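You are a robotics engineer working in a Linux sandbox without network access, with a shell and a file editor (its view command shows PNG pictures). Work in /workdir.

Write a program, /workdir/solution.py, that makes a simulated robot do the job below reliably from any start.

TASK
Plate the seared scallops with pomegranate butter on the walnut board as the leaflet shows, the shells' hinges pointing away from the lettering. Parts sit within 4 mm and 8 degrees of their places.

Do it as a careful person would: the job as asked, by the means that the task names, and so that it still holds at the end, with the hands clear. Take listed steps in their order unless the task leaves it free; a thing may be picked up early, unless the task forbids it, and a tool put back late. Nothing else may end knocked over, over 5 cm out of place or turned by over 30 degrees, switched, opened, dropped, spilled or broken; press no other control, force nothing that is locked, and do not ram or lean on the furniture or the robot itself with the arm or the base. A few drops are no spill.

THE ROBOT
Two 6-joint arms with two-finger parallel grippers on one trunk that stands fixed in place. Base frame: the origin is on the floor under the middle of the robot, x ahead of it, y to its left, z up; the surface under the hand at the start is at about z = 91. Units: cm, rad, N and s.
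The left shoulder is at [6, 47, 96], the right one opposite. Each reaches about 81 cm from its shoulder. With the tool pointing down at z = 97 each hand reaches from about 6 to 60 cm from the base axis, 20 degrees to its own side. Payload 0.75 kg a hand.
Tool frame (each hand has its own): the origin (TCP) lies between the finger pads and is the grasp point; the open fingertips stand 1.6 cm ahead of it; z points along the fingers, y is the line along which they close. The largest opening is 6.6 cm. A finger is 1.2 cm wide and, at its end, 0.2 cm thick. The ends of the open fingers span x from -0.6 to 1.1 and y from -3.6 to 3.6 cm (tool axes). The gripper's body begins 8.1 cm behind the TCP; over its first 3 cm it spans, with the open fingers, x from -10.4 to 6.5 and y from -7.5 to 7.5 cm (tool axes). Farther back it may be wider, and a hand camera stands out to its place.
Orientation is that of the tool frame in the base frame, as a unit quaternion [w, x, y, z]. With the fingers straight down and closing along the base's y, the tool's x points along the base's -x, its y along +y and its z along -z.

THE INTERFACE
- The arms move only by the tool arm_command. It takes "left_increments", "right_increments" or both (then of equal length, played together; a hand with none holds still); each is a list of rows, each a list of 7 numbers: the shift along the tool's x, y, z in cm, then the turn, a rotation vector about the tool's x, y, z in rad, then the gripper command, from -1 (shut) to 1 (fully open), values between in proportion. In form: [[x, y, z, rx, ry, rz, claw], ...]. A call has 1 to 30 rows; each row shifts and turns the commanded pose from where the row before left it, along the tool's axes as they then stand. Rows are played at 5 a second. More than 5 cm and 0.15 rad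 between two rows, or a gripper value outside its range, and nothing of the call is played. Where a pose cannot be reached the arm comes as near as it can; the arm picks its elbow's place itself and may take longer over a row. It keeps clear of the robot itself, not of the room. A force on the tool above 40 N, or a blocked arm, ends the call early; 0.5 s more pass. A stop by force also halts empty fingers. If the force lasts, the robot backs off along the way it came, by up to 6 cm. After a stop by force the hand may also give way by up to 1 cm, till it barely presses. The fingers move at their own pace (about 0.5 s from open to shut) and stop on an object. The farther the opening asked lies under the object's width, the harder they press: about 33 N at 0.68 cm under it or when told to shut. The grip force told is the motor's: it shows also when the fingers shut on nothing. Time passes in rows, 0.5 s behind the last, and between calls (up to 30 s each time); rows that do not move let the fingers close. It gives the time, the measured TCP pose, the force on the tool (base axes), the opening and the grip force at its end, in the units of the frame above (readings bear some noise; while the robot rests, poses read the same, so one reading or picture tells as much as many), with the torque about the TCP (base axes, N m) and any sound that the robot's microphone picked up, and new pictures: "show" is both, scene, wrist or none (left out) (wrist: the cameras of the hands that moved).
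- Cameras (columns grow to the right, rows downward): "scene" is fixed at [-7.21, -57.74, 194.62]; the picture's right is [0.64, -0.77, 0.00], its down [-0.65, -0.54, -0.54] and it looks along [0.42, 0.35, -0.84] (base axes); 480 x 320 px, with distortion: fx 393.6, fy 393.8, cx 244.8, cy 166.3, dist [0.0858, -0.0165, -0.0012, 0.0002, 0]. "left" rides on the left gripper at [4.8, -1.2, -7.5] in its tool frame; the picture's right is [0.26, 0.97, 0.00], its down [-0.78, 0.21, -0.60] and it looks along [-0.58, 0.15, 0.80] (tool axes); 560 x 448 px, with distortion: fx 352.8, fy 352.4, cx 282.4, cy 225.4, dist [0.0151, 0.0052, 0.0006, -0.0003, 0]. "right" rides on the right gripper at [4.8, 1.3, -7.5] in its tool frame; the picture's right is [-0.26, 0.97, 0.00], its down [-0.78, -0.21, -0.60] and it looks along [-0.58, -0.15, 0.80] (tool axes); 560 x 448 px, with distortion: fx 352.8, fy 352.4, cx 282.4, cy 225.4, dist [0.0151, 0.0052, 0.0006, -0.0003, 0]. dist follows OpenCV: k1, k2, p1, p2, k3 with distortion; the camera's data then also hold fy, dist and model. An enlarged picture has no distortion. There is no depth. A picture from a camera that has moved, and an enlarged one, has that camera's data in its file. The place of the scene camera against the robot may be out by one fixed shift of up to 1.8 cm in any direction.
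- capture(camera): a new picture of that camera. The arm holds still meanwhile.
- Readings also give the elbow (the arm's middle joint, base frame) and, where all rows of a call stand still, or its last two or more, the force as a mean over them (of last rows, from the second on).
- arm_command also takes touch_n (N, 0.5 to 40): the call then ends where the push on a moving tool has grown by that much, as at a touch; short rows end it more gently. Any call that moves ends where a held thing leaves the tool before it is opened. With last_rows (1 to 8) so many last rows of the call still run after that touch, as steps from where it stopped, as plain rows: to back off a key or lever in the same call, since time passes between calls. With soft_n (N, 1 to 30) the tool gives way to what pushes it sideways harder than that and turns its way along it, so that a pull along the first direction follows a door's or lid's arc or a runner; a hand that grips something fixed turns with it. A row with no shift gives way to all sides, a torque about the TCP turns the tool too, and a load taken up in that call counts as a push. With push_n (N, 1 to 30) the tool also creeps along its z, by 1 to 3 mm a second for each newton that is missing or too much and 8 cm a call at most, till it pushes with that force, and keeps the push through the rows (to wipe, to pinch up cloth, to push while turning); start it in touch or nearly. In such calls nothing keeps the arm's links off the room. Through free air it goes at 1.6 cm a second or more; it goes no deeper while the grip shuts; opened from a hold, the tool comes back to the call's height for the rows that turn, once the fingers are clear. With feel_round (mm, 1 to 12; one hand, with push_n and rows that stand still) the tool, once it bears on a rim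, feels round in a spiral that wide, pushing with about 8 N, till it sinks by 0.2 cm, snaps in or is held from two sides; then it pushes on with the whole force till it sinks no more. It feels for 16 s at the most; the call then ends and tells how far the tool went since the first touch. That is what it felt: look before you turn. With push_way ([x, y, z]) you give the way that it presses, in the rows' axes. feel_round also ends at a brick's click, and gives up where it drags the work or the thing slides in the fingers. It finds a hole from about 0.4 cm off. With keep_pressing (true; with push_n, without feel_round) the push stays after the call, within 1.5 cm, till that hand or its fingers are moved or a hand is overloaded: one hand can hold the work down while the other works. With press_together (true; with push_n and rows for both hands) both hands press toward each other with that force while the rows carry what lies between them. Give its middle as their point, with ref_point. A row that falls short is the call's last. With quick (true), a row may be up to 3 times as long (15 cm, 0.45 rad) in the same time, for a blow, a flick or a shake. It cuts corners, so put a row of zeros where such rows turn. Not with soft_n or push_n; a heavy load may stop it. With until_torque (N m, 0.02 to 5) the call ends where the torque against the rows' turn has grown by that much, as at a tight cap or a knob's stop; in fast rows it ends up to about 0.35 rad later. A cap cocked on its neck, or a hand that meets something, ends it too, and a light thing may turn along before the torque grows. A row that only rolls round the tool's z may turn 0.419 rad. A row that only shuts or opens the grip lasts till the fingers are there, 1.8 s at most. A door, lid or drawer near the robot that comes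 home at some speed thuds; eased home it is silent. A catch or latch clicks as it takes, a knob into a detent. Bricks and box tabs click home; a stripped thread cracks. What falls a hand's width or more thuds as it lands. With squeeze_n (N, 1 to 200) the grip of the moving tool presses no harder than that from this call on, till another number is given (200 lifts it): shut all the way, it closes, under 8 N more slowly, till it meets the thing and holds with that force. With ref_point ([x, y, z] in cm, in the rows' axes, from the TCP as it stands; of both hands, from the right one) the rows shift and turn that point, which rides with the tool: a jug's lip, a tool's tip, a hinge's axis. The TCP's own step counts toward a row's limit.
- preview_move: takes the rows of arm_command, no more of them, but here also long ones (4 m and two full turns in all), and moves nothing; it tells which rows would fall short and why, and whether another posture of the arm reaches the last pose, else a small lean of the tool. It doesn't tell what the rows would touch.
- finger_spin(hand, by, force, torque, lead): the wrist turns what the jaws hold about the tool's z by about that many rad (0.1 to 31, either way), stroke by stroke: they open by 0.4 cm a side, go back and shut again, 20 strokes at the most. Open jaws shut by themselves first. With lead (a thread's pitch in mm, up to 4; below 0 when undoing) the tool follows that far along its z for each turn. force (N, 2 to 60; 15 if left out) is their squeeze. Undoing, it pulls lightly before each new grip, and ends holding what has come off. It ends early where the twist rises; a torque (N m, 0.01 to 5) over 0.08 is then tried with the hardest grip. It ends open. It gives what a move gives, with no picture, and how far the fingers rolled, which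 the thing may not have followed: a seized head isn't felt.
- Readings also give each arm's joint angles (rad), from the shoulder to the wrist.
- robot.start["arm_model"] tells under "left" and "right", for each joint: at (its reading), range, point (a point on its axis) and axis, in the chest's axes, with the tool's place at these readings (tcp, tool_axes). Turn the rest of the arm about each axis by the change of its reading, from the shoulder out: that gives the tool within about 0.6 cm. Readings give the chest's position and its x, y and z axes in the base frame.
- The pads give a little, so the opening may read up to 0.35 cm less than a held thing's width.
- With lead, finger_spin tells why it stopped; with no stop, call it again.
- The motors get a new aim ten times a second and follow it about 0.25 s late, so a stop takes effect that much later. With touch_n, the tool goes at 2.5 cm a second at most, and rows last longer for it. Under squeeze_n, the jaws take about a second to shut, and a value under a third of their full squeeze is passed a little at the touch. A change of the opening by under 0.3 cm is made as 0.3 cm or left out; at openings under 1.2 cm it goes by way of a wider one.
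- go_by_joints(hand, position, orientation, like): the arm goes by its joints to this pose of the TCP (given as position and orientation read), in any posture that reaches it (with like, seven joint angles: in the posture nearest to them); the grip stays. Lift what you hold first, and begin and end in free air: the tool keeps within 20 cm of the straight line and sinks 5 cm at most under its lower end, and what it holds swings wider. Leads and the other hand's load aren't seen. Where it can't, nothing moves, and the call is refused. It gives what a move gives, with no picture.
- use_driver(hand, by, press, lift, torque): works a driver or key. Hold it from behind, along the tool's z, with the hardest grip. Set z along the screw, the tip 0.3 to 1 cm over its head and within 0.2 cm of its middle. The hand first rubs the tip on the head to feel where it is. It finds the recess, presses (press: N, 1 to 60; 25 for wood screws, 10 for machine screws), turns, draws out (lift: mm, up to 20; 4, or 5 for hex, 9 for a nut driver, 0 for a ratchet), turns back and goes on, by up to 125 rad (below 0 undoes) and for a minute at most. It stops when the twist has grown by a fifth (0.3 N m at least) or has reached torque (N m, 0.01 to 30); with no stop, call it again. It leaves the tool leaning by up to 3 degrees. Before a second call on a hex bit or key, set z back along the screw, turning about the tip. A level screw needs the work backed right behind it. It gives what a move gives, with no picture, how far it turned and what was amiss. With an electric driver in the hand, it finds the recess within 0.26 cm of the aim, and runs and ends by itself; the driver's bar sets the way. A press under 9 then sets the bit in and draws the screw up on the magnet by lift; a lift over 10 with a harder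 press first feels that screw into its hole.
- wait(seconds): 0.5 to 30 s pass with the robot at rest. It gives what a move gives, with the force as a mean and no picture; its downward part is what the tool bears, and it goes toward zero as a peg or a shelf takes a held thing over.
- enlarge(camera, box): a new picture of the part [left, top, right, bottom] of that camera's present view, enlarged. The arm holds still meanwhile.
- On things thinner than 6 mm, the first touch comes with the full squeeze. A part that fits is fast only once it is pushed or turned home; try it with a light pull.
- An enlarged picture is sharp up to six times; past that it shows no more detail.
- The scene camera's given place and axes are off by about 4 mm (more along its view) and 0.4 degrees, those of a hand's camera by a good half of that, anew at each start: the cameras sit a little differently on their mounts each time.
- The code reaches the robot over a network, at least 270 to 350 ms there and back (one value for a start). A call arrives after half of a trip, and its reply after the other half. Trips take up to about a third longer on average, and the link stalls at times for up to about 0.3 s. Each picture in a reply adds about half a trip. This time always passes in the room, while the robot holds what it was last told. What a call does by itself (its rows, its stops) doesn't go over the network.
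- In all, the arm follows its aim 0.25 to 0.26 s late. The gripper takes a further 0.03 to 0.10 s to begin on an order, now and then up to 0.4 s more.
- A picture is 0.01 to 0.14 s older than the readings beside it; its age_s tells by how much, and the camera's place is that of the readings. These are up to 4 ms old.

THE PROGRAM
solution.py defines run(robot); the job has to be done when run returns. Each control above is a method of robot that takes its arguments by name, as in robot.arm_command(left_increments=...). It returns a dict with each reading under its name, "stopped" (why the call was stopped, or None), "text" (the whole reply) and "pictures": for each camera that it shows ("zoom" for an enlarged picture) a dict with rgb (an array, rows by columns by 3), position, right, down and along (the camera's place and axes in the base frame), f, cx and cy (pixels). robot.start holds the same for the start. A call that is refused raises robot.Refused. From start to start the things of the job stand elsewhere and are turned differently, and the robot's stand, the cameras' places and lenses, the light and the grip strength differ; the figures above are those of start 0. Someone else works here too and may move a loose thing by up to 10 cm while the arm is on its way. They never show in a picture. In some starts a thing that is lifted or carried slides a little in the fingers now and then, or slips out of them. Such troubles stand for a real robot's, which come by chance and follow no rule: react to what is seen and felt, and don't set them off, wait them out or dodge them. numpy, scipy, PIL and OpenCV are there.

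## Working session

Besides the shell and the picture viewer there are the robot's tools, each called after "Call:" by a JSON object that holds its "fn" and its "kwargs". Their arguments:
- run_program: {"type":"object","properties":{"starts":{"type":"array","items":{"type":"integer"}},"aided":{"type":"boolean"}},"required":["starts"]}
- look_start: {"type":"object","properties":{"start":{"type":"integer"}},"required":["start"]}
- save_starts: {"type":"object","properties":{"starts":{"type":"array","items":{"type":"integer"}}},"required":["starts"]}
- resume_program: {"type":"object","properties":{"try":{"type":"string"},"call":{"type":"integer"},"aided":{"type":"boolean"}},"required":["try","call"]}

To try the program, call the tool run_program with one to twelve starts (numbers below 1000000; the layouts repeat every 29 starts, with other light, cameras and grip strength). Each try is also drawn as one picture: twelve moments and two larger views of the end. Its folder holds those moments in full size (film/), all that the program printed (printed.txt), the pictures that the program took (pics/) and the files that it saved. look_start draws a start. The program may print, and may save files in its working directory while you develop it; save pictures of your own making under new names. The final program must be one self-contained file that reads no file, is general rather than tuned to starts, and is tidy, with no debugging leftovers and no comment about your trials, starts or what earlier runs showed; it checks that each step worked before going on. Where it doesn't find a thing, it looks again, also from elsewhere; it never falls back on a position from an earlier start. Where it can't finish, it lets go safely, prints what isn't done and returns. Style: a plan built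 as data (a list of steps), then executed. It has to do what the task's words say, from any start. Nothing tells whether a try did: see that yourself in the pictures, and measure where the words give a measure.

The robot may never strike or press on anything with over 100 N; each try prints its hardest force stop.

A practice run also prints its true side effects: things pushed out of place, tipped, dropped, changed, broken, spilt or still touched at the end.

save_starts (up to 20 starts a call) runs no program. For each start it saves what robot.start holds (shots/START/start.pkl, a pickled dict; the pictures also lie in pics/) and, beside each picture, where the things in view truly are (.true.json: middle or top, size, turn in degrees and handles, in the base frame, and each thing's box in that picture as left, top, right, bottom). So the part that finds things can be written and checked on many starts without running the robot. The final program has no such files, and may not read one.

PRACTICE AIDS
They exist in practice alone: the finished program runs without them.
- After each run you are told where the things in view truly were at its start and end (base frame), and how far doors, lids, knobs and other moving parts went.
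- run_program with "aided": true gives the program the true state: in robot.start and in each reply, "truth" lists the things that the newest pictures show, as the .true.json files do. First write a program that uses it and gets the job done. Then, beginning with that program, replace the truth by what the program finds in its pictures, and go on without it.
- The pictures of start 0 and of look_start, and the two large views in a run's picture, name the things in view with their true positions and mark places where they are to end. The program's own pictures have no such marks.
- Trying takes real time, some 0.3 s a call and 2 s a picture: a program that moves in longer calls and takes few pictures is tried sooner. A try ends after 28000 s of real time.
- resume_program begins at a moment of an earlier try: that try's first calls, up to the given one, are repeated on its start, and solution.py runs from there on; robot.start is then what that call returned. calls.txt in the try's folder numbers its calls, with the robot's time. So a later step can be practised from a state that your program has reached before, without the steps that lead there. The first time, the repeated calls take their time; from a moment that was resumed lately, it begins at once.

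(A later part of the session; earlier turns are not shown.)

```bash
cd /workdir; cat src/10_geometry.py src/20_views.py src/30_calibrate.py; cat dev/logger.py
```

```text
"""Plate three scallops in shells, with butter, jelly and lemon, on the walnut board.

The arms calibrate themselves on the pattern of the counter, survey it with the hand cameras, and
then work through PLAN. Each part is found anew before it is taken, measured in the fingers before
it is set down, and measured again where it lies. Lengths are in cm.
"""
import itertools
from collections import Counter
from contextlib import suppress
from dataclasses import dataclass, field

import cv2
import numpy as np
from scipy.ndimage import gaussian_filter1d
from scipy.spatial import ConvexHull
from scipy.spatial.distance import cdist
from scipy.spatial.transform import Rotation

TABLE = 91.0
HANDS = ("left", "right")
OPEN = 6.6
UP = np.array([0.0, 0.0, 1.0])


class Trouble(Exception):
    """A step did not work out."""


# ---------------------------------------------------------------- poses

def rot_x(a):
    c, s = np.cos(a), np.sin(a)
    return np.array([[1.0, 0, 0], [0, c, -s], [0, s, c]])


def rot_y(a):
    c, s = np.cos(a), np.sin(a)
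    return np.array([[c, 0, s], [0, 1.0, 0], [-s, 0, c]])


def rot_z(a):
    c, s = np.cos(a), np.sin(a)
    return np.array([[c, -s, 0], [s, c, 0], [0, 0, 1.0]])


def rot(vector):
    return cv2.Rodrigues(np.asarray(vector, float))[0]


def rotvec(matrix):
    return Rotation.from_matrix(matrix).as_rotvec()


def wrap(a):
    return (a + np.pi) % (2 * np.pi) - np.pi


def pose(position=(0, 0, 0), rotation=None):
    T = np.eye(4)
    T[:3, 3] = position
    if rotation is not None:
        T[:3, :3] = rotation
    return T


def inv(T):
    return pose(-T[:3, :3].T @ T[:3, 3], T[:3, :3].T)


def apply(T, points):
    return np.asarray(points, float) @ T[:3, :3].T + T[:3, 3]


def shifted(T, shift):
    return pose(T[:3, 3] + shift, T[:3, :3])


def flat(x, y, z, yaw=0.0):
    return pose((x, y, z), rot_z(yaw))


def yaw_of(T):
    return np.arctan2(T[1, 0] - T[0, 1], T[0, 0] + T[1, 1])


def tilt_of(T):
    return np.arccos(np.clip(T[2, 2], -1, 1))


def levelled(T):
    return flat(*T[:3, 3], yaw_of(T))


def apart(A, B):
    """Distance between two poses, seen from above."""
    return np.linalg.norm(A[:2, 3] - B[:2, 3])


def pointing(heading, tilt=0.0, lean=0.0):
    """Tool axes with the fingers down and the camera facing the heading (all in degrees).

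    The tilt swings the fingers toward the heading, the lean swings them to the left of it.
    """
    heading, tilt, lean = np.radians([heading, tilt, lean])
    return rot_z(heading) @ rot_x(lean) @ rot_y(-tilt) @ np.diag([-1.0, 1.0, -1.0])


def ring(radius, z, count=48):
    a = np.arange(count) * 2 * np.pi / count
    return np.stack([radius * np.cos(a), radius * np.sin(a), np.full(count, float(z))], 1)


# ---------------------------------------------------------------- kinematics

SHOULDER = {"left": np.array([6.0, 47.0, 96.0]), "right": np.array([6.0, -47.0, 96.0])}
UPPER_ARM, FOREARM, HAND = np.hypot(30.0, 6.0), 30.0, 20.0
ELBOW_BEND = np.arctan2(6.0, 30.0)
REACH = 59.3


def joints_for(hand, T):
    """Joint angles of the ideal arm for a tool pose; beyond its reach the arm is taken as straight."""
    wrist = T[:3, 3] - HAND * T[:3, 2] - SHOULDER[hand]
    span = np.clip(np.linalg.norm(wrist), 5.0, UPPER_ARM + FOREARM - 1e-6)
    rise = np.arccos((UPPER_ARM ** 2 + span ** 2 - FOREARM ** 2) / (2 * UPPER_ARM * span))
    bend = np.arccos((span ** 2 - UPPER_ARM ** 2 - FOREARM ** 2) / (2 * UPPER_ARM * FOREARM))
    waist = np.arctan2(wrist[1], wrist[0])
    shoulder = np.arctan2(np.hypot(wrist[0], wrist[1]), wrist[2]) - rise - ELBOW_BEND
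    elbow = bend + ELBOW_BEND
    M = (rot_z(waist) @ rot_y(shoulder + elbow)).T @ T[:3, :3]
    return np.array([waist, shoulder, elbow, np.arctan2(M[1, 2], M[0, 2]),
                     np.arccos(np.clip(M[2, 2], -1, 1)), np.arctan2(M[2, 1], -M[2, 0])])


def links(hand, q):
    """Elbow, wrist and tool pose of the ideal arm."""
    waist = rot_z(q[0])
    forearm = waist @ rot_y(q[1] + q[2])
    elbow = SHOULDER[hand] + UPPER_ARM * (waist @ rot_y(q[1] + ELBOW_BEND))[:, 2]
    wrist = elbow + FOREARM * forearm[:, 2]
    R = forearm @ rot_z(q[3]) @ rot_y(q[4]) @ rot_z(q[5])
    return elbow, wrist, pose(wrist + HAND * R[:, 2], R)


def reachable(hand, T, reach=REACH):
    if not 25.0 < np.linalg.norm(T[:3, 3] - HAND * T[:3, 2] - SHOULDER[hand]) < reach:
        return False
    q = joints_for(hand, T)
    return abs(q[0]) < 1.9 and abs(q[3]) < 1.2 and 0.45 < q[4] < 2.12 and abs(q[5]) < 2.95


def weight_on(q):
    """How hard the arm's weight pulls at each joint, in arbitrary units."""
    forearm = np.sin(q[1] + q[2])
    hand = forearm * np.cos(q[4]) + np.cos(q[1] + q[2]) * np.sin(q[4]) * np.cos(q[3])
    return np.array([0, np.sin(q[1] + ELBOW_BEND) + 0.6 * forearm + 0.15 * hand, forearm + 0.25 * hand,
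                     -forearm * np.sin(q[3]) * np.sin(q[4]), hand, 0])


class Calibration:
    """How an arm truly stands when its motors read certain angles."""

    # joint zeros, sag under the arm's weight, place and tilt of the foot, place and turn of the tool
    SPREAD = np.r_[np.radians([2, 2, 2, 3, 3, 3]), np.radians([0.3] * 4), 0.3, 0.3, 0.5,
                   np.radians([0.5, 0.5]), [0.06] * 3, np.radians([0.25] * 3)]

    def __init__(self, hand, values=None):
        self.hand = hand
        self.values = v = np.zeros(len(self.SPREAD)) if values is None else values
        self.foot = pose(SHOULDER[hand] + v[10:13], rot([v[13], v[14], 0])) @ pose(-SHOULDER[hand])
        self.play = pose(v[15:18], rot(v[18:21]))

    def error(self, q):
        return self.values[:6] + np.r_[0, self.values[6:10], 0] * weight_on(q)

    def tool(self, q):
        return self.foot @ links(self.hand, q + self.error(q))[2] @ self.play

    def joints(self, T):
        q = joints_for(self.hand, inv(self.foot) @ T @ inv(self.play))
        return q - self.error(q - self.error(q))


# ---------------------------------------------------------------- pictures

# Corners of a finger in tool axes, with y counted outward from its pad.
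BLADE = np.array([[0.84, 0, 1.6], [0.84, 0.28, 1.6], [-0.12, 0, 1.6], [-0.12, 0.28, 1.6],
                  [1.83, 2.09, -3.0], [-2.27, 0.59, -4.5], [2.05, 0.55, -4.0], [2.05, 2.5, -4.0],
                  [-2.27, 2.5, -4.5]])
KNUCKLE = np.array([[x, y, z] for y in (0.4, 2.6)
                    for x, z in ((2.0, -3.8), (2.7, -4.5), (2.85, -5.1), (2.4, -6.4), (-3.2, -7.0), (-2.3, -4.6))])


def both_fingers(corners, width):
    return [(corners + [0, width / 2, 0]) * [1, side, 1] for side in (-1, 1)]


def camera_pose(picture):
    u, _, vt = np.linalg.svd(np.array([picture["right"], picture["down"], picture["along"]], float).T)
    return pose(picture["position"], u @ vt)


def tool_pose(reply, hand):
    w, x, y, z = reply[hand + "_orientation"]
    return pose(reply[hand + "_position"], Rotation.from_quat([x, y, z, w]).as_matrix())


def sample(image, uv):
    uv = np.asarray(uv, np.float32)
    return cv2.remap(image, uv[..., 0], uv[..., 1], cv2.INTER_LINEAR, borderMode=cv2.BORDER_REPLICATE)


class Eye:
    """The camera of a hand: where the readings put it on the tool, and where it truly sits."""

    def __init__(self, hand, reply):
        self.hand = hand
        self.mount = inv(tool_pose(reply, hand)) @ camera_pose(reply["pictures"][hand])
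        self.seat = self.mount
        self.calibration = Calibration(hand)
        self.counter = np.array([150.0, 120.0, 90.0])


class View:
    """A picture of a hand's camera, freed of distortion."""

    def __init__(self, eye, reply):
        picture = reply["pictures"][eye.hand]
        self.eye, self.hand, self.width = eye, eye.hand, reply[eye.hand + "_width"]
        self.K = np.array([[picture["f"], 0, picture["cx"]],
                           [0, picture.get("fy", picture["f"]), picture["cy"]], [0, 0, 1.0]])
        self.size = picture["rgb"].shape[1::-1]
        maps = cv2.initUndistortRectifyMap(self.K, np.array(picture.get("dist", np.zeros(5)), float), None,
                                           self.K, self.size, cv2.CV_32FC1)
        self.rgb = cv2.remap(picture["rgb"], *maps, cv2.INTER_CUBIC, borderMode=cv2.BORDER_REPLICATE)
        self.framed = (maps[0] > 2) & (maps[0] < self.size[0] - 3) & (maps[1] > 2) & (maps[1] < self.size[1] - 3)
        self.camera_read, self.tool_read = camera_pose(picture), tool_pose(reply, eye.hand)
        self.settle()

    def settle(self):
        """Work out from where the picture was taken, and which of its pixels the fingers leave free."""
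        self.q = joints_for(self.hand, self.camera_read @ inv(self.eye.mount))
        self.tool = self.eye.calibration.tool(self.q)
        self.camera = self.tool @ self.eye.seat
        fingers = both_fingers(BLADE, self.width) + both_fingers(KNUCKLE, self.width)
        self.free = self.framed & ~self.covered([apply(self.tool, part) for part in fingers], 4)

    def pixels(self, seen):
        """Pixels of points given in the camera's axes."""
        return (seen / np.maximum(seen[..., 2:], 0.3)) @ self.K[:2].T

    def project(self, points):
        return self.pixels(apply(inv(self.camera), points))

    def rays(self, uv):
        """Directions of pixels in the camera's axes."""
        uv = np.asarray(uv, float)
        return np.concatenate([uv, np.ones_like(uv[..., :1])], -1) @ np.linalg.inv(self.K).T

    def hit(self, uv, z):
        return on_level(self.camera, self.rays(uv), z)

    def covered(self, pieces, margin=0):
        """Pixels that convex pieces cover."""
        mask = np.zeros(self.size[::-1], np.uint8)
        for piece in pieces:
            seen = apply(inv(self.camera), piece)
            front, back = seen[seen[:, 2] > 1], seen[seen[:, 2] <= 1]
            if not len(front):
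                continue
            cuts = front[:, None] + (back - front[:, None]) * (front[:, None, 2:] - 1) / (front[:, None, 2:] - back[:, 2:])
            hull = cv2.convexHull(self.pixels(np.r_[front, cuts.reshape(-1, 3)]).round().astype(np.int32))
            cv2.fillConvexPoly(mask, hull, 1)
            if margin:
                cv2.polylines(mask, [hull], True, 1, 2 * margin)
        return mask > 0

    def tints(self):
        """Redness, blueness and brightness of each pixel against the counter, as logarithms."""
        r, g, b = np.moveaxis(np.log((cv2.GaussianBlur(self.rgb.astype(np.float32), (0, 0), 0.8) + 4)
                                     / (self.eye.counter + 4).astype(np.float32)), -1, 0)
        return r - g, b - g, (r + g + b) / 3

    def from_above(self, image, corner, step, shape):
        """An image of this view laid on a level grid whose rows run along x."""
        E = inv(self.camera)
        H = self.K @ np.stack([E[:3, 1] * step, E[:3, 0] * step, apply(E, corner)], 1)
        return cv2.warpPerspective(image, H, shape[::-1], flags=cv2.INTER_LINEAR | cv2.WARP_INVERSE_MAP)

    def shows(self, uv, mask=None):
        u, v = np.moveaxis(np.round(uv).astype(int), -1, 0)
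        inside = (u >= 0) & (v >= 0) & (u < self.size[0]) & (v < self.size[1])
        return inside & (self.free if mask is None else mask)[np.where(inside, v, 0), np.where(inside, u, 0)]


def on_level(camera, rays, z):
    d = rays @ camera[:3, :3].T
    return camera[:3, 3] + d * (z - camera[2, 3]) / np.minimum(d[..., 2:], -1e-3)


def level_grid(x, y, z, step):
    """Points of a level rectangle as a picture whose rows run along x."""
    return np.stack(np.broadcast_arrays(np.arange(*x, step)[:, None], np.arange(*y, step)[None, :], z), -1)


def gauss_newton(residuals, values, spread, widths, centre=None):
    """Robust least squares with a prior of the given spread; outliers lose weight beyond each width in turn."""
    values, spread = np.array(values, float), np.asarray(spread, float)
    centre = np.zeros_like(values) if centre is None else centre
    for width in widths:
        r = residuals(values)
        J = np.stack([(residuals(values + 1e-4 * step) - r) * 1e4 for step in np.diag(spread)], 1)
        weight = 1 / (1 + (r / width) ** 2)
        H = J.T @ (J * weight[:, None]) + np.eye(len(values))
        values = values - spread * np.linalg.solve(H, J.T @ (weight * r) + (values - centre) / spread)
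    return values, np.linalg.inv(H) * np.outer(spread, spread)


# ---------------------------------------------------------------- calibration

def seat_camera(eye, views):
    """Find how the camera sits against the open fingers, which stand out dark in the mean of many pictures."""
    mounts = np.array([inv(view.tool_read) @ view.camera_read for view in views])
    eye.mount = pose(mounts[:, :3, 3].mean(0), Rotation.from_matrix(mounts[:, :3, :3]).mean().as_matrix())
    mean = np.mean([np.minimum(view.rgb.max(2), 170) for view in views], 0).astype(np.float32)
    view, shift = views[0], np.zeros(3)
    fingers = both_fingers(BLADE, np.median([view.width for view in views]))
    edges = [(f[a] + (f[b] - f[a]) * np.linspace(*span)[:, None], f.mean(0)) for f in fingers
             for a, b, span in ((1, 4, (0.03, 0.5, 14)), (0, 2, (0.25, 0.75, 6)), (2, 5, (0.05, 0.65, 14)))]

    def project(points, shift):
        return view.pixels(apply(inv(shifted(eye.mount, shift)), points))

    for reach in (30, 20, 10, 5, 3):
        points, found, normals = [], [], []
        for line, middle in edges:
            uv = project(line, shift)
            normal = (uv[-1] - uv[0])[::-1] * [1, -1] / np.linalg.norm(uv[-1] - uv[0])
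            normal *= np.sign(normal @ (uv[0] - project(middle, shift)))
            steps = np.arange(-reach, reach + 0.1, 0.25)
            rise = gaussian_filter1d(sample(mean, uv[:, None] + steps[:, None] * normal), 4, order=1)
            good = (rise.max(1) > 1.5) & view.shows(uv, view.framed)
            points += list(line[good])
            found += list((uv + steps[rise.argmax(1), None] * normal)[good])
            normals += [normal] * int(good.sum())
        if len(points) < 30:
            raise Trouble(f"the {eye.hand} fingers do not show in the pictures")
        shift, _ = gauss_newton(lambda s: ((project(points, s) - found) * normals).sum(1), shift,
                                [0.3] * 3, [reach, reach / 2, reach / 4])
    eye.seat = shifted(eye.mount, shift)


def counter_features(view, step=0.06):
    """Spots of the counter's pattern, looked for in the picture as it would be from straight above."""
    x, y, z = view.camera[:3, 3]
    span = 1.7 * (z - TABLE)
    grid = level_grid((x - span, x + span), (y - span, y + span), TABLE, step)
    uv = view.project(grid)
    mask = view.shows(uv) & (np.hypot(grid[..., 0] - x, grid[..., 1] - y) < span)
    left, top, width, height = cv2.boundingRect(mask.astype(np.uint8))
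    if min(width, height) < 40:
        return np.zeros((0, 3)), None
    box = np.s_[top:top + height, left:left + width]
    grey = sample(cv2.cvtColor(view.rgb, cv2.COLOR_RGB2GRAY), uv[box])
    spots, codes = cv2.SIFT_create(2500, contrastThreshold=0.015).detectAndCompute(
        grey, cv2.erode(mask[box].astype(np.uint8), np.ones((9, 9))))
    places = grid[top, left] + step * np.array([[s.pt[1], s.pt[0], 0] for s in spots]).reshape(-1, 3)
    return view.rays(view.project(places)), codes


def shared_spots(a, b, slack):
    """Rays of two views that point at the same spots of one level surface."""
    (rays_a, codes_a), (rays_b, codes_b) = a.features, b.features
    if min(len(rays_a), len(rays_b)) < 15:
        return None
    at_a, at_b = (on_level(v.camera, rays, TABLE)[:, :2] for v, rays in ((a, rays_a), (b, rays_b)))
    near = cdist(at_a, at_b) < slack
    if near.any(1).sum() < 15:
        return None
    pairs = np.array([(m[0].queryIdx, m[0].trainIdx)
                      for m in cv2.BFMatcher().knnMatch(codes_a, codes_b, 2, mask=near.astype(np.uint8))
                      if len(m) == 2 and m[0].distance < 0.7 * m[1].distance])
    if len(pairs) < 14:
        return None
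    H, agree = cv2.findHomography(at_a[pairs[:, 0]], at_b[pairs[:, 1]], cv2.RANSAC, 0.08)
    if H is None or agree.sum() < 14:
        return None
    pairs = pairs[agree.ravel() > 0]
    pairs = pairs[np.linspace(0, len(pairs) - 1, min(len(pairs), 40)).astype(int)]
    return rays_a[pairs[:, 0]], rays_b[pairs[:, 1]]


class Calibrator:
    """Fits the errors of both arms so that all their pictures agree on the pattern of the counter."""

    def __init__(self, eyes):
        self.eyes, self.views, self.matches = eyes, [], []

    def add(self, view, slack):
        view.features = counter_features(view)
        for i, other in enumerate(self.views):
            shared = shared_spots(other, view, slack)
            if shared:
                self.matches += [(i, len(self.views), *a, *b) for a, b in zip(*shared)]
        self.views.append(view)

    def solve(self, widths):
        """Returns the share of the matched spots that agree."""
        if len(self.matches) < 200:
            raise Trouble("the counter shows too little pattern to calibrate the arms")
        matches = np.array(self.matches)
        index, rays = matches[:, :2].astype(int), matches[:, 2:].reshape(-1, 2, 3)

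        def gaps(values):
            arms = {hand: Calibration(hand, v) for hand, v in zip(HANDS, values.reshape(2, -1))}
            cameras = np.array([arms[v.hand].tool(v.q) @ v.eye.seat for v in self.views])[index]
            d = np.einsum("nkij,nkj->nki", cameras[..., :3, :3], rays)
            height = cameras[..., 2:3, 3] - TABLE
            at = cameras[..., :2, 3] - d[..., :2] * height / d[..., 2:]
            return ((at[:, 0] - at[:, 1]) / (0.006 * height.mean(1))).ravel()

        values, self.doubt = gauss_newton(gaps, np.concatenate([self.eyes[h].calibration.values for h in HANDS]),
                                 np.tile(Calibration.SPREAD, 2), widths)
        for hand, v in zip(HANDS, values.reshape(2, -1)):
            self.eyes[hand].calibration = Calibration(hand, v)
        for view in self.views:
            view.settle()
        self.res = gaps(values)
        agree = np.abs(gaps(values)).reshape(-1, 2).max(1) < 1
        for eye in self.eyes.values():
            colours = [sample(cv2.blur(view.rgb, (15, 15)), view.pixels(rays[(index == i) & agree[:, None]])[None])[0]
                       for i, view in enumerate(self.views) if view.eye is eye and (index[agree] == i).any()]
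            if colours:
                eye.counter = np.median(np.concatenate(colours), 0)
        return agree.mean()


# ---- development harness (not part of the final program)
import pickle as _pickle, traceback as _tb, time as _time
class _Logged:
    def __init__(s, robot):
        s._r = robot; s.start = robot.start; s.Refused = robot.Refused; s.log = []; s.n = 0
        s._add('start', None, robot.start)
    def _add(s, name, k, r):
        r = dict(r); r.pop('text', None) if name != 'arm_command' or not r.get('stopped') else None
        pics = {}
        for c, p in r.get('pictures', {}).items():
            p = dict(p); p['png'] = cv2.imencode('.png', p.pop('rgb'), [cv2.IMWRITE_PNG_COMPRESSION, 1])[1].tobytes(); pics[c] = p
        r['pictures'] = pics
        s.log.append((name, k, r))
    def __getattr__(s, name):
        def f(**k):
            r = getattr(s._r, name)(**k); s.n += 1
            if r.get('stopped') or 'sound' in r.get('text', '') or 'heard' in r.get('text', ''):
                print('   [call %d]' % s.n, r.get('stopped'), [l for l in r['text'].split('\n') if 'sound' in l or 'heard' in l])
            s._add(name, k, r); return r
        return f
_run = run
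def run(robot):
    global DEV
    DEV = lg = _Logged(robot); t = _time.time()
    try: _run(lg)
    except Exception: _tb.print_exc(file=__import__('sys').stdout); raise
    finally:
        _pickle.dump(lg.log, open('log.pkl', 'wb')); print('real s', round(_time.time() - t), 'calls', lg.n)
```

```bash
cd /workdir; grep -v "^    fit.* \(survey\)" runs/018_start1/printed.txt | cut -c1-190 | sed -n 40,175p
```

```text
    fit34 feel_for shell at [40.75 39.61 94.42] d [-1.6  0.1 -0. ] r [0.  0.4 0.1] tilt 4.6 share 0.27 n 41 like 0.74
    fit35 feel_for shell at [41.04 39.94 94.13] d [ 1.4  3.5 -3. ] r [ 1.7  3.9 -0.9] tilt 1.6 share 0.75 n 51 like 0.84
    fit36 feel_for shell at [42.79  7.64 93.44] d [ 0.2 -5.2 -1.4] r [-1.6 -4.3 -1.4] tilt 5.9 share 0.71 n 45 like 0.79
    fit37 feel_for shell at [42.93  7.68 93.3 ] d [ 1.6 -4.8 -2.8] r [-1.3 -5.7 -1.3] tilt 7.0 share 0.85 n 47 like 0.80
    fit38 aim board at [42.14 11.31 90.94] d [0. 0. 0.] r [0. 0. 0.] tilt 0.0 share 0.00 n 0 like 0.94
    fit39 feel_for shell at [42.76  8.19 93.54] d [ 0.   0.  -0.2] r [-0.  -1.  -0.3] tilt 2.7 share 0.80 n 46 like 0.93
    fit40 feel_for shell at [42.85  8.23 93.45] d [ 1.   0.4 -1.2] r [ 0.7 -1.4  0.3] tilt 3.1 share 0.81 n 47 like 0.93
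    fit41 aim board at [42.14 11.31 90.94] d [0. 0. 0.] r [0. 0. 0.] tilt 0.0 share 0.00 n 0 like 0.94
[158]   sink: miss before 0.7 at height 7.9; err [-2.  -1.3  0.7]
    fit42 inspect board at [42.1  11.3  90.94] d [-0.4 -0.1  0. ] r [-0. -0. -0.] tilt 0.0 share 0.83 n 203 like 0.89
    fit43 inspect shell at [42.56  8.13 92.49] d [1.4 0.3 4.2] r [0.1 0.7 3.5] tilt 0.6 share 0.96 n 222 like 0.99
[165] seen shell 3 shell [ 0.4 -0.9  1.4] tilt 0.0 yaw 3.0
  TRUE shell 3 shell off mm [-0.3 -1.2] foot/top [1.4 3.8] yaw 3.0 tilt 0
[165] carry scallop left cost 0.5 last at [30.3 26.2 94.2] span 36 h -45 t 0 -> at [42.9 25.4 96.3] span 47 h -45 t 0
    fit44 aim scallop at [30.15 26.4  91.4 ] d [0.1 0.  0. ] r [-0.  0. -0.] tilt 0.0 share 0.84 n 51 like 0.85
[175]   sink: miss before 0.5 at height 6.9; err [-0.3 -0.   0.4]
[176] fingers 0 -> 3.72 4.7
    fit45 feel_for scallop at [30.51 26.18 95.11] d [ 1.5 -0.2  1.3] r [ 0.1 -0.3  0. ] tilt 6.4 share 0.61 n 33 like 0.82
    fit46 feel_for scallop at [30.38 26.56 95.39] d [0.2 3.7 4.1] r [11.1 -1.9 -0. ] tilt 9.7 share 0.73 n 26 like 0.81
    fit47 feel_for scallop at [42.71 25.46 94.72] d [-1.3 -0.2 -0.6] r [-0.3  0.1 -0. ] tilt 1.8 share 0.72 n 32 like 0.86
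    fit48 feel_for scallop at [42.83 25.25 94.66] d [-0.1 -2.2 -1.2] r [-6.5 -3.2 -0. ] tilt 8.7 share 0.85 n 33 like 0.86
    fit49 aim shell at [42.73 25.52 92.41] d [ 0.  -0.1  0.7] r [ 0.  -0.2 -0.4] tilt 0.2 share 0.98 n 57 like 0.91
[184]   sink: miss before 0.2 at height 5.1; err [0.4 0.  0.9]
    fit50 inspect board at [42.09 11.33 90.95] d [-0.   0.3  0.1] r [ 0.  -0.   0.1] tilt 0.0 share 0.83 n 149 like 0.84
    fit51 inspect scallop at [42.76 25.38 93.39] d [-0.1 -1.6 -1.5] r [-3.  -0.1  0. ] tilt 3.5 share 0.82 n 111 like 0.86
    fit52 inspect shell at [42.7  25.54 92.49] d [-0.2  0.1  1.5] r [ 0.2  0.3 -0.2] tilt 0.4 share 0.96 n 198 like 0.91
[191] seen shell 1 shell [ 1.1 -0.   1.4] tilt 0.0 yaw -1.0
[191] seen shell 1 scallop [ 0.8  0.4 -0.7] tilt 0.0 
  TRUE shell 1 scallop off mm [ 1.  -1.3] foot/top [2.5 5.1] yaw -4.0 tilt 0
  TRUE shell 1 shell off mm [ 0.9 -1.2] foot/top [1.4 3.8] yaw -1.0 tilt 0
[191] carry scallop left cost 0.5 last at [30.4 18.9 94.2] span 41 h -54 t 0 -> at [42.9 16.7 96.3] span 51 h -45 t 0
    fit53 aim scallop at [30.18 19.18 91.39] d [-0.4 -0.1 -0. ] r [ 0.1 -0.  -0. ] tilt 0.1 share 0.67 n 51 like 0.83
[201]   sink: miss before 0.6 at height 6.2; err [ 0.1 -0.2  0.2]
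[202] fingers 0 -> 3.72 4.6
    fit54 feel_for scallop at [30.26 19.06 94.92] d [-0.3  0.4  0.3] r [ 0.2 -0.2  0. ] tilt 5.0 share 0.48 n 31 like 0.82
    fit55 feel_for scallop at [29.24 19.19 95.07] d [-10.5   1.6   1.8] r [ 2.6 27.6  0. ] tilt 24.2 share 0.47 n 30 like 0.89
    fit56 feel_for scallop at [42.88 16.78 94.69] d [ 0.8 -0.1 -0.6] r [ 0.7  0.2 -0. ] tilt 1.2 share 0.82 n 34 like 0.85
    fit57 feel_for scallop at [42.83 16.9  94.68] d [ 0.3  1.1 -0.7] r [6.3 3.5 0. ] tilt 5.8 share 0.97 n 31 like 0.87
    fit58 aim shell at [42.75 16.93 92.42] d [0.5 0.3 0.8] r [ 0.  -0.3 -0.7] tilt 0.3 share 1.00 n 50 like 0.97
[214]   sink: miss before 0.5 at height 2.6; err [0.3 0.5 0.3]
    fit59 inspect board at [42.08 11.33 90.95] d [-0.1  0.   0. ] r [ 0. -0. -0.] tilt 0.0 share 0.88 n 188 like 0.87
    fit60 inspect scallop at [42.67 16.95 93.42] d [-1.  -0.1 -0.7] r [0.8 0.5 0. ] tilt 1.9 share 0.67 n 100 like 0.88
    fit61 inspect shell at [42.73 16.94 92.49] d [0.3 0.4 1.5] r [ 0.4  0.6 -0.5] tilt 0.7 share 0.98 n 203 like 0.88
[220] seen shell 2 shell [-0.1  0.7  1.4] tilt 0.0 yaw -0.5
[220] seen shell 2 scallop [ 0.3 -0.2 -0.4] tilt 0.0 
  TRUE shell 2 scallop off mm [-0.2 -0.8] foot/top [2.5 5.1] yaw 80.0 tilt 0
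  TRUE shell 2 shell off mm [-0.3  0.3] foot/top [1.4 3.8] yaw 0.0 tilt 0
[220] carry scallop left cost 0.5 last at [30.3 11.9 94.4] span 42 h -53 t 12 -> at [42.7  8.1 96.4] span 53 h -54 t 12
    fit62 aim scallop at [30.14 12.06 91.4 ] d [-1.3  1.   0.1] r [-0.  0.  0.] tilt 0.0 share 0.76 n 50 like 0.65
[230]   sink: miss before 0.5 at height 6.4; err [ 0.1  0.3 -1.6]
[231] fingers 0 -> 3.67 4.2
    fit63 feel_for scallop at [30.33 11.77 94.98] d [ 1.6 -0.5  0.1] r [-0.3  0.1  0. ] tilt 4.7 share 0.56 n 27 like 0.57
    fit64 feel_for scallop at [30.17 11.12 94.34] d [ 0.  -7.  -6.2] r [-19.8   4.3  -0. ] tilt 23.6 share 0.41 n 39 like 0.59
    fit65 feel_for scallop at [42.61  8.   94.75] d [-0.5 -0.8 -0.4] r [-0.3  0.   0. ] tilt 1.9 share 0.54 n 26 like 0.74
    fit66 feel_for scallop at [42.85  7.49 94.55] d [ 2.  -5.9 -2.4] r [-13.2  -2.6   0. ] tilt 14.9 share 0.81 n 32 like 0.76
    fit67 aim shell at [42.58  8.1  92.38] d [ 0.  -0.2  0.4] r [ 0.   0.  -2.7] tilt 0.0 share 0.98 n 42 like 0.82
    fit68 feel_for scallop at [42.49  8.11 94.75] d [-0.5  0.8  0.8] r [-0.5 -0.2  0. ] tilt 1.8 share 0.69 n 35 like 0.74
    fit69 feel_for scallop at [42.41  8.17 95.12] d [-1.4  1.5  4.5] r [-5.3 -8.9 -0. ] tilt 11.4 share 0.70 n 46 like 0.66
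    fit70 aim shell at [42.59  8.09 92.4 ] d [ 0.1 -0.3  0.6] r [-0.  -0.2 -0.4] tilt 0.2 share 1.00 n 62 like 0.58
[248]   sink: miss before 0.3 at height 2.9; err [ 0.3 -0.4  0.9]
    fit71 inspect board at [42.11 11.27 90.96] d [ 0.3 -0.6  0. ] r [ 0. -0. -0.] tilt 0.0 share 0.87 n 188 like 0.86
    fit72 inspect scallop at [42.65  8.14 93.39] d [ 0.6 -0.4 -0. ] r [-8.3 -5.6  0. ] tilt 10.7 share 0.84 n 113 like 0.73
    fit73 inspect shell at [42.58  8.14 92.5 ] d [0.  0.2 1.6] r [ 0.7  0.4 -0.1] tilt 0.8 share 0.97 n 210 like 0.78
[255] seen shell 3 shell [ 0.2 -0.9  1.4] tilt 0.0 yaw 2.8
[255] seen shell 3 scallop [-3.4 -2.  -1. ] tilt 0.0 
  TRUE shell 3 shell off mm [-0.3 -1.2] foot/top [1.4 3.8] yaw 3.0 tilt 0
  TRUE shell 3 scallop off mm [-2.4 -2.3] foot/top [2.5 5.1] yaw 140.0 tilt 0
[255] carry scallop left cost 0.2 last at [42.5  8.4 96.3] span 52 h -54 t 12 -> at [42.7  8.1 96.4] span 53 h -45 t 12
    fit74 aim scallop at [42.51  8.35 93.38] d [ 0.7 -1.2  0.2] r [-0.1  0.   0. ] tilt 0.1 share 0.76 n 49 like 0.73
[268]   sink: miss before 0.7 at height 5.9; err [1.  0.5 0.8]
[269] fingers 0 -> 3.67 3.6
    fit75 feel_for scallop at [42.82  8.23 96.36] d [ 4.1 -1.1  1. ] r [-0.2 -0.2  0. ] tilt 3.1 share 0.54 n 26 like 0.67
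    fit76 feel_for scallop at [42.79  8.5  96.72] d [3.8 1.6 4.7] r [ -2.1 -12.6   0. ] tilt 14.9 share 0.78 n 36 like 0.74
    fit77 feel_for scallop at [42.59  8.15 94.9 ] d [-0.4  0.8  0.9] r [-0.2 -0.1  0. ] tilt 1.6 share 0.61 n 28 like 0.82
    fit78 feel_for scallop at [42.75  7.83 94.93] d [ 1.2 -2.4  1.2] r [-13.1 -13.2   0. ] tilt 19.9 share 0.72 n 47 like 0.84
    fit79 aim shell at [42.6   8.1  92.49] d [ 0.1 -0.2 -0.1] r [-0.   0.   0.2] tilt 0.0 share 0.95 n 44 like 0.75
[279]   sink: miss before 0.2 at height 4.8; err [ 0.5 -0.2  0.7]
    fit80 inspect board at [42.09 11.3  90.96] d [-0.2  0.3  0. ] r [ 0. -0. -0.] tilt 0.0 share 0.98 n 55 like 0.88
    fit81 inspect scallop at [42.48  8.1  93.38] d [-1.1 -0.9  0.6] r [-3.4 -4.8 -0. ] tilt 5.9 share 0.79 n 114 like 0.84
    fit82 inspect shell at [42.58  8.15 92.49] d [-0.2  0.4 -0.1] r [ 0.5  0.4 -0.1] tilt 0.6 share 0.99 n 218 like 0.78
[286] seen shell 3 shell [ 0.3 -0.7  1.3] tilt 0.0 yaw 2.7
[286] seen shell 3 scallop [-0.6 -3.2 -0.9] tilt 0.0 
  TRUE shell 3 shell off mm [-0.3 -1.2] foot/top [1.4 3.8] yaw 3.0 tilt 0
  TRUE shell 3 scallop off mm [-0.3 -3.3] foot/top [2.5 5.1] yaw 148.0 tilt 0
[286] carry scallop left cost 0.2 last at [42.4  8.1 96.4] span 52 h -54 t 12 -> at [42.7  8.1 96.4] span 53 h -54 t 12
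    fit83 aim scallop at [42.39  8.13 93.37] d [ 0.8 -0.9  0.1] r [-0. -0.  0.] tilt 0.0 share 0.84 n 50 like 0.72
[296]   sink: miss before 1.2 at height 5.5; err [ 0.9  0.2 -1.2]
[297] fingers 0 -> 3.78 2.4
    fit84 feel_for scallop at [42.68  7.87 96.6 ] d [ 3.9 -1.8  1.2] r [-0.1 -0.5  0. ] tilt 3.4 share 0.44 n 27 like 0.67
    fit85 feel_for scallop at [42.48  7.99 95.83] d [ 1.8 -0.6 -6.5] r [-1.7  3.6 -0. ] tilt 4.3 share 0.38 n 40 like 0.74
    fit86 feel_for scallop at [42.51  8.15 94.65] d [-1.   0.7  0.4] r [-0.2 -0.2 -0. ] tilt 1.5 share 0.57 n 28 like 0.81
    fit87 feel_for scallop at [42.61  7.83 94.67] d [ 0.  -2.4  0.5] r [-13.2  -6.1  -0. ] tilt 15.7 share 0.78 n 36 like 0.84
    fit88 aim shell at [42.57  8.11 92.49] d [-0.3 -0.3 -0. ] r [ 0.   0.1 -0.1] tilt 0.1 share 1.00 n 49 like 0.58
[312]   sink: miss before 0.5 at height 2.0; err [-0.5  0.6  1.5]
    fit89 inspect board at [42.1  11.3  90.96] d [0.1 0.  0. ] r [0. 0. 0.] tilt 0.0 share 0.91 n 185 like 0.85
    fit90 inspect scallop at [42.46  8.16 93.43] d [-1.1 -0.  -1.9] r [-5.1 -3.3  0. ] tilt 6.7 share 0.80 n 109 like 0.72
    fit91 inspect shell at [42.57  8.16 92.51] d [-0.2  0.3  0.2] r [0.7 0.5 0. ] tilt 0.8 share 0.99 n 206 like 0.82
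[319] seen shell 3 shell [ 0.3 -0.8  1.5] tilt 0.0 yaw 2.7
[319] seen shell 3 scallop [-2.  -3.1 -0.5] tilt 0.0 
  TRUE shell 3 shell off mm [-0.3 -1.2] foot/top [1.4 3.8] yaw 3.0 tilt 0
  TRUE shell 3 scallop off mm [-1.3 -3.3] foot/top [2.5 5.1] yaw 149.0 tilt 0
[319] carry scallop left cost 0.2 last at [42.4  8.3 96.4] span 52 h -53 t 12 -> at [42.7  8.1 96.4] span 53 h -54 t 12
    fit92 aim scallop at [42.42  8.24 93.4 ] d [ 0.9 -1.2 -0.1] r [-0. -0.  0.] tilt 0.0 share 0.84 n 50 like 0.73
[328]   sink: miss before 0.6 at height 7.2; err [ 0.1 -0.   0.4]
[329] fingers 0 -> 3.78 2.3
    fit93 feel_for scallop at [42.76  8.12 96.44] d [ 2.9 -1.9  1.2] r [-0.1 -0.5 -0. ] tilt 3.4 share 0.48 n 29 like 0.67
    fit94 feel_for scallop at [42.78  8.37 96.96] d [3.1 0.6 6.4] r [ -8.9 -20.7   0. ] tilt 25.4 share 0.63 n 46 like 0.67
    fit95 feel_for scallop at [42.43  8.13 94.83] d [-1.3  1.   0.7] r [-0.4 -0.2  0. ] tilt 1.9 share 0.53 n 30 like 0.78
    fit96 feel_for scallop at [42.61  8.12 95.13] d [0.5 0.9 3.7] r [-11.2 -19.2   0. ] tilt 23.6 share 0.64 n 47 like 0.73
    fit97 aim shell at [42.56  8.11 92.49] d [-0.2 -0.3 -0.1] r [ 0.   0.1 -0.3] tilt 0.1 share 0.98 n 47 like 0.78
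[341]   sink: miss before 0.5 at height 4.0; err [ 1.  -1.2  0.4]
    fit98 inspect board at [42.11 11.26 90.96] d [ 0.1 -0.4  0.1] r [ 0. -0.  0.] tilt 0.0 share 0.91 n 179 like 0.86
    fit99 inspect scallop at [42.68  7.89 93.44] d [-0.6 -1.5 -0.5] r [-7.5 -5.1 -0. ] tilt 10.1 share 0.80 n 110 like 0.73
    fit100 inspect shell at [42.58  8.14 92.53] d [-0.1  0.   0.2] r [ 0.2  0.1 -0.1] tilt 0.2 share 0.98 n 202 like 0.84
[348] seen shell 3 shell [-0.1 -1.   1.6] tilt 0.0 yaw 2.6
[348] seen shell 3 scallop [-0.5 -1.6 -0.5] tilt 0.0 
  TRUE shell 3 shell off mm [ 0.7 -1.1] foot/top [1.4 3.8] yaw 3.0 tilt 0
  TRUE shell 3 scallop off mm [ 0.6 -2.2] foot/top [2.5 5.1] yaw 148.0 tilt 0
[348] carry butter pat left cost 2.2 last at [ 26.2 -12.3  93.4] span 54 h -99 t 21 -> at [42.7 25.6 98.2] span 40 h -27 t 22
    fit101 aim butter pat at [ 27.01 -12.5   91.52] d [-0.6 -0.2 -0.1] r [0.1 0.1 0. ] tilt 24.3 share 0.66 n 73 like 0.90
[360]   sink: miss before 0.8 at height 7.5; err [-0.4  0.8  1.1]
[361] fingers 0 -> 2.24 4.6
    fit102 feel_for butter pat at [ 26.82 -12.94  94.39] d [ 1.  -1.8 -0.1] r [1.4 0.8 0. ] tilt 23.8 share 0.85 n 47 like 0.71
    fit103 feel_for butter pat at [ 26.79 -12.85  94.43] d [ 0.6 -0.9  0.4] r [4.2 1.8 0. ] tilt 22.6 share 0.91 n 47 like 0.75
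    fit104 feel_for butter pat at [42.65 25.51 97.51] d [-0.7 -0.1  0.6] r [-0.1  0.5 -0. ] tilt 2.0 share 0.81 n 47 like 0.78
    fit105 feel_for butter pat at [42.46 25.58 97.65] d [-2.7  0.6  2.1] r [-0.6  3.3  0. ] tilt 2.5 share 0.89 n 46 like 0.82
    fit106 aim scallop at [42.83 25.49 93.44] d [ 0.8 -0.2 -0.1] r [ 0. -0.  0.] tilt 0.0 share 0.97 n 30 like 0.85
[372]   sink: miss before 0.5 at height 4.1; err [-0.4 -0.5  0.5]
    fit107 inspect board at [42.11 11.3  90.97] d [0.  0.4 0.1] r [-0.  -0.  -0.1] tilt 0.0 share 0.90 n 251 like 0.99
    fit108 inspect butter pat at [42.45 25.51 96.18] d [-2.3 -0.3  2. ] r [-5.  -0.5  0. ] tilt 5.0 share 0.80 n 154 like 1.00
    fit109 inspect shell at [42.7  25.53 92.51] d [-0.1  0.   0.2] r [0.1 0.7 0. ] tilt 0.7 share 0.99 n 191 like 0.96
    fit110 inspect scallop at [42.71 25.51 93.46] d [-0.4  0.   0.1] r [-0. -0.  0.] tilt 0.0 share 0.69 n 86 like 0.81
[378] seen shell 1 shell [ 0.9 -0.2  1.4] tilt 0.0 yaw -1.0
[378] seen shell 1 scallop [ 0.6 -0.2 -0.1] tilt 0.0 
[378] seen shell 1 butter pat [-0.3 -2.7  1.1] tilt 0.0 
  TRUE shell 1 scallop off mm [ 1.  -1.3] foot/top [2.5 5.1] yaw -4.0 tilt 0
```

```bash
cd /workdir; ls runs/018_start1/fits | sed -n 1,200p | tr '\n' ' ' | cut -c1-1500; cd runs/018_start1/fits; python3 /workdir/grid.py /workdir/view/a.png 3 1 045_0* 047_0* 063_0* 075_0* 077_0* 084_0*; cat /workdir/grid.py
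```

```text
014_0_aim.jpg 015_0_feel_for.jpg 016_0_feel_for.jpg 017_0_feel_for.jpg 018_0_feel_for.jpg 019_0_aim.jpg 020_0_inspect.jpg 020_1_inspect.jpg 021_0_inspect.jpg 021_1_inspect.jpg 022_0_aim.jpg 023_0_feel_for.jpg 024_0_feel_for.jpg 025_0_feel_for.jpg 026_0_feel_for.jpg 027_0_aim.jpg 028_0_inspect.jpg 028_1_inspect.jpg 029_0_inspect.jpg 029_1_inspect.jpg 030_0_aim.jpg 031_0_size_up.jpg 031_1_size_up.jpg 031_2_size_up.jpg 032_0_size_up.jpg 032_1_size_up.jpg 032_2_size_up.jpg 033_0_aim.jpg 034_0_feel_for.jpg 035_0_feel_for.jpg 036_0_feel_for.jpg 037_0_feel_for.jpg 038_0_aim.jpg 039_0_feel_for.jpg 040_0_feel_for.jpg 041_0_aim.jpg 042_0_inspect.jpg 042_1_inspect.jpg 043_0_inspect.jpg 043_1_inspect.jpg 044_0_aim.jpg 045_0_feel_for.jpg 046_0_feel_for.jpg 047_0_feel_for.jpg 048_0_feel_for.jpg 049_0_aim.jpg 050_0_inspect.jpg 050_1_inspect.jpg 051_0_inspect.jpg 051_1_inspect.jpg 052_0_inspect.jpg 052_1_inspect.jpg 053_0_aim.jpg 054_0_feel_for.jpg 055_0_feel_for.jpg 056_0_feel_for.jpg 057_0_feel_for.jpg 058_0_aim.jpg 059_0_inspect.jpg 059_1_inspect.jpg 060_0_inspect.jpg 060_1_inspect.jpg 061_0_inspect.jpg 061_1_inspect.jpg 062_0_aim.jpg 063_0_feel_for.jpg 064_0_feel_for.jpg 065_0_feel_for.jpg 066_0_feel_for.jpg 067_0_aim.jpg 068_0_feel_for.jpg 069_0_feel_for.jpg 070_0_aim.jpg 071_0_inspect.jpg 071_1_inspect.jpg 072_0_inspect.jpg 072_1_inspect.jpg 073_0_inspect.jpg 073_1_inspect.jpg 074_0_aim.jpg 075_0_feel_for.jpg 076_0_feel_for.jpg 077_0_feel_for.jpg 078_0_feel_for.jpg 079_0_aim.jpg 080_0_
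import cv2,glob,numpy as np,sys
def grid(ims,out,n=3,scale=1.0,labels=None):
    ims=[cv2.resize(i,None,fx=scale,fy=scale,interpolation=cv2.INTER_AREA) if scale!=1 else i.copy() for i in ims]
    for k,i in enumerate(ims):
        cv2.putText(i,str(labels[k] if labels else k),(4,16),0,0.55,(0,255,0),2)
    h=max(i.shape[0] for i in ims); w=max(i.shape[1] for i in ims)
    ims=[cv2.copyMakeBorder(i,0,h-i.shape[0],0,w-i.shape[1],0) for i in ims]
    while len(ims)%n: ims.append(np.zeros_like(ims[0]))
    cv2.imwrite(out,np.vstack([np.hstack(ims[i:i+n]) for i in range(0,len(ims),n)]))
if __name__=='__main__':
    fs=sys.argv[4:]
    grid([cv2.imread(f) for f in fs],sys.argv[1],int(sys.argv[2]),float(sys.argv[3]),[f.split('/')[-1][:-4] for f in fs])
```

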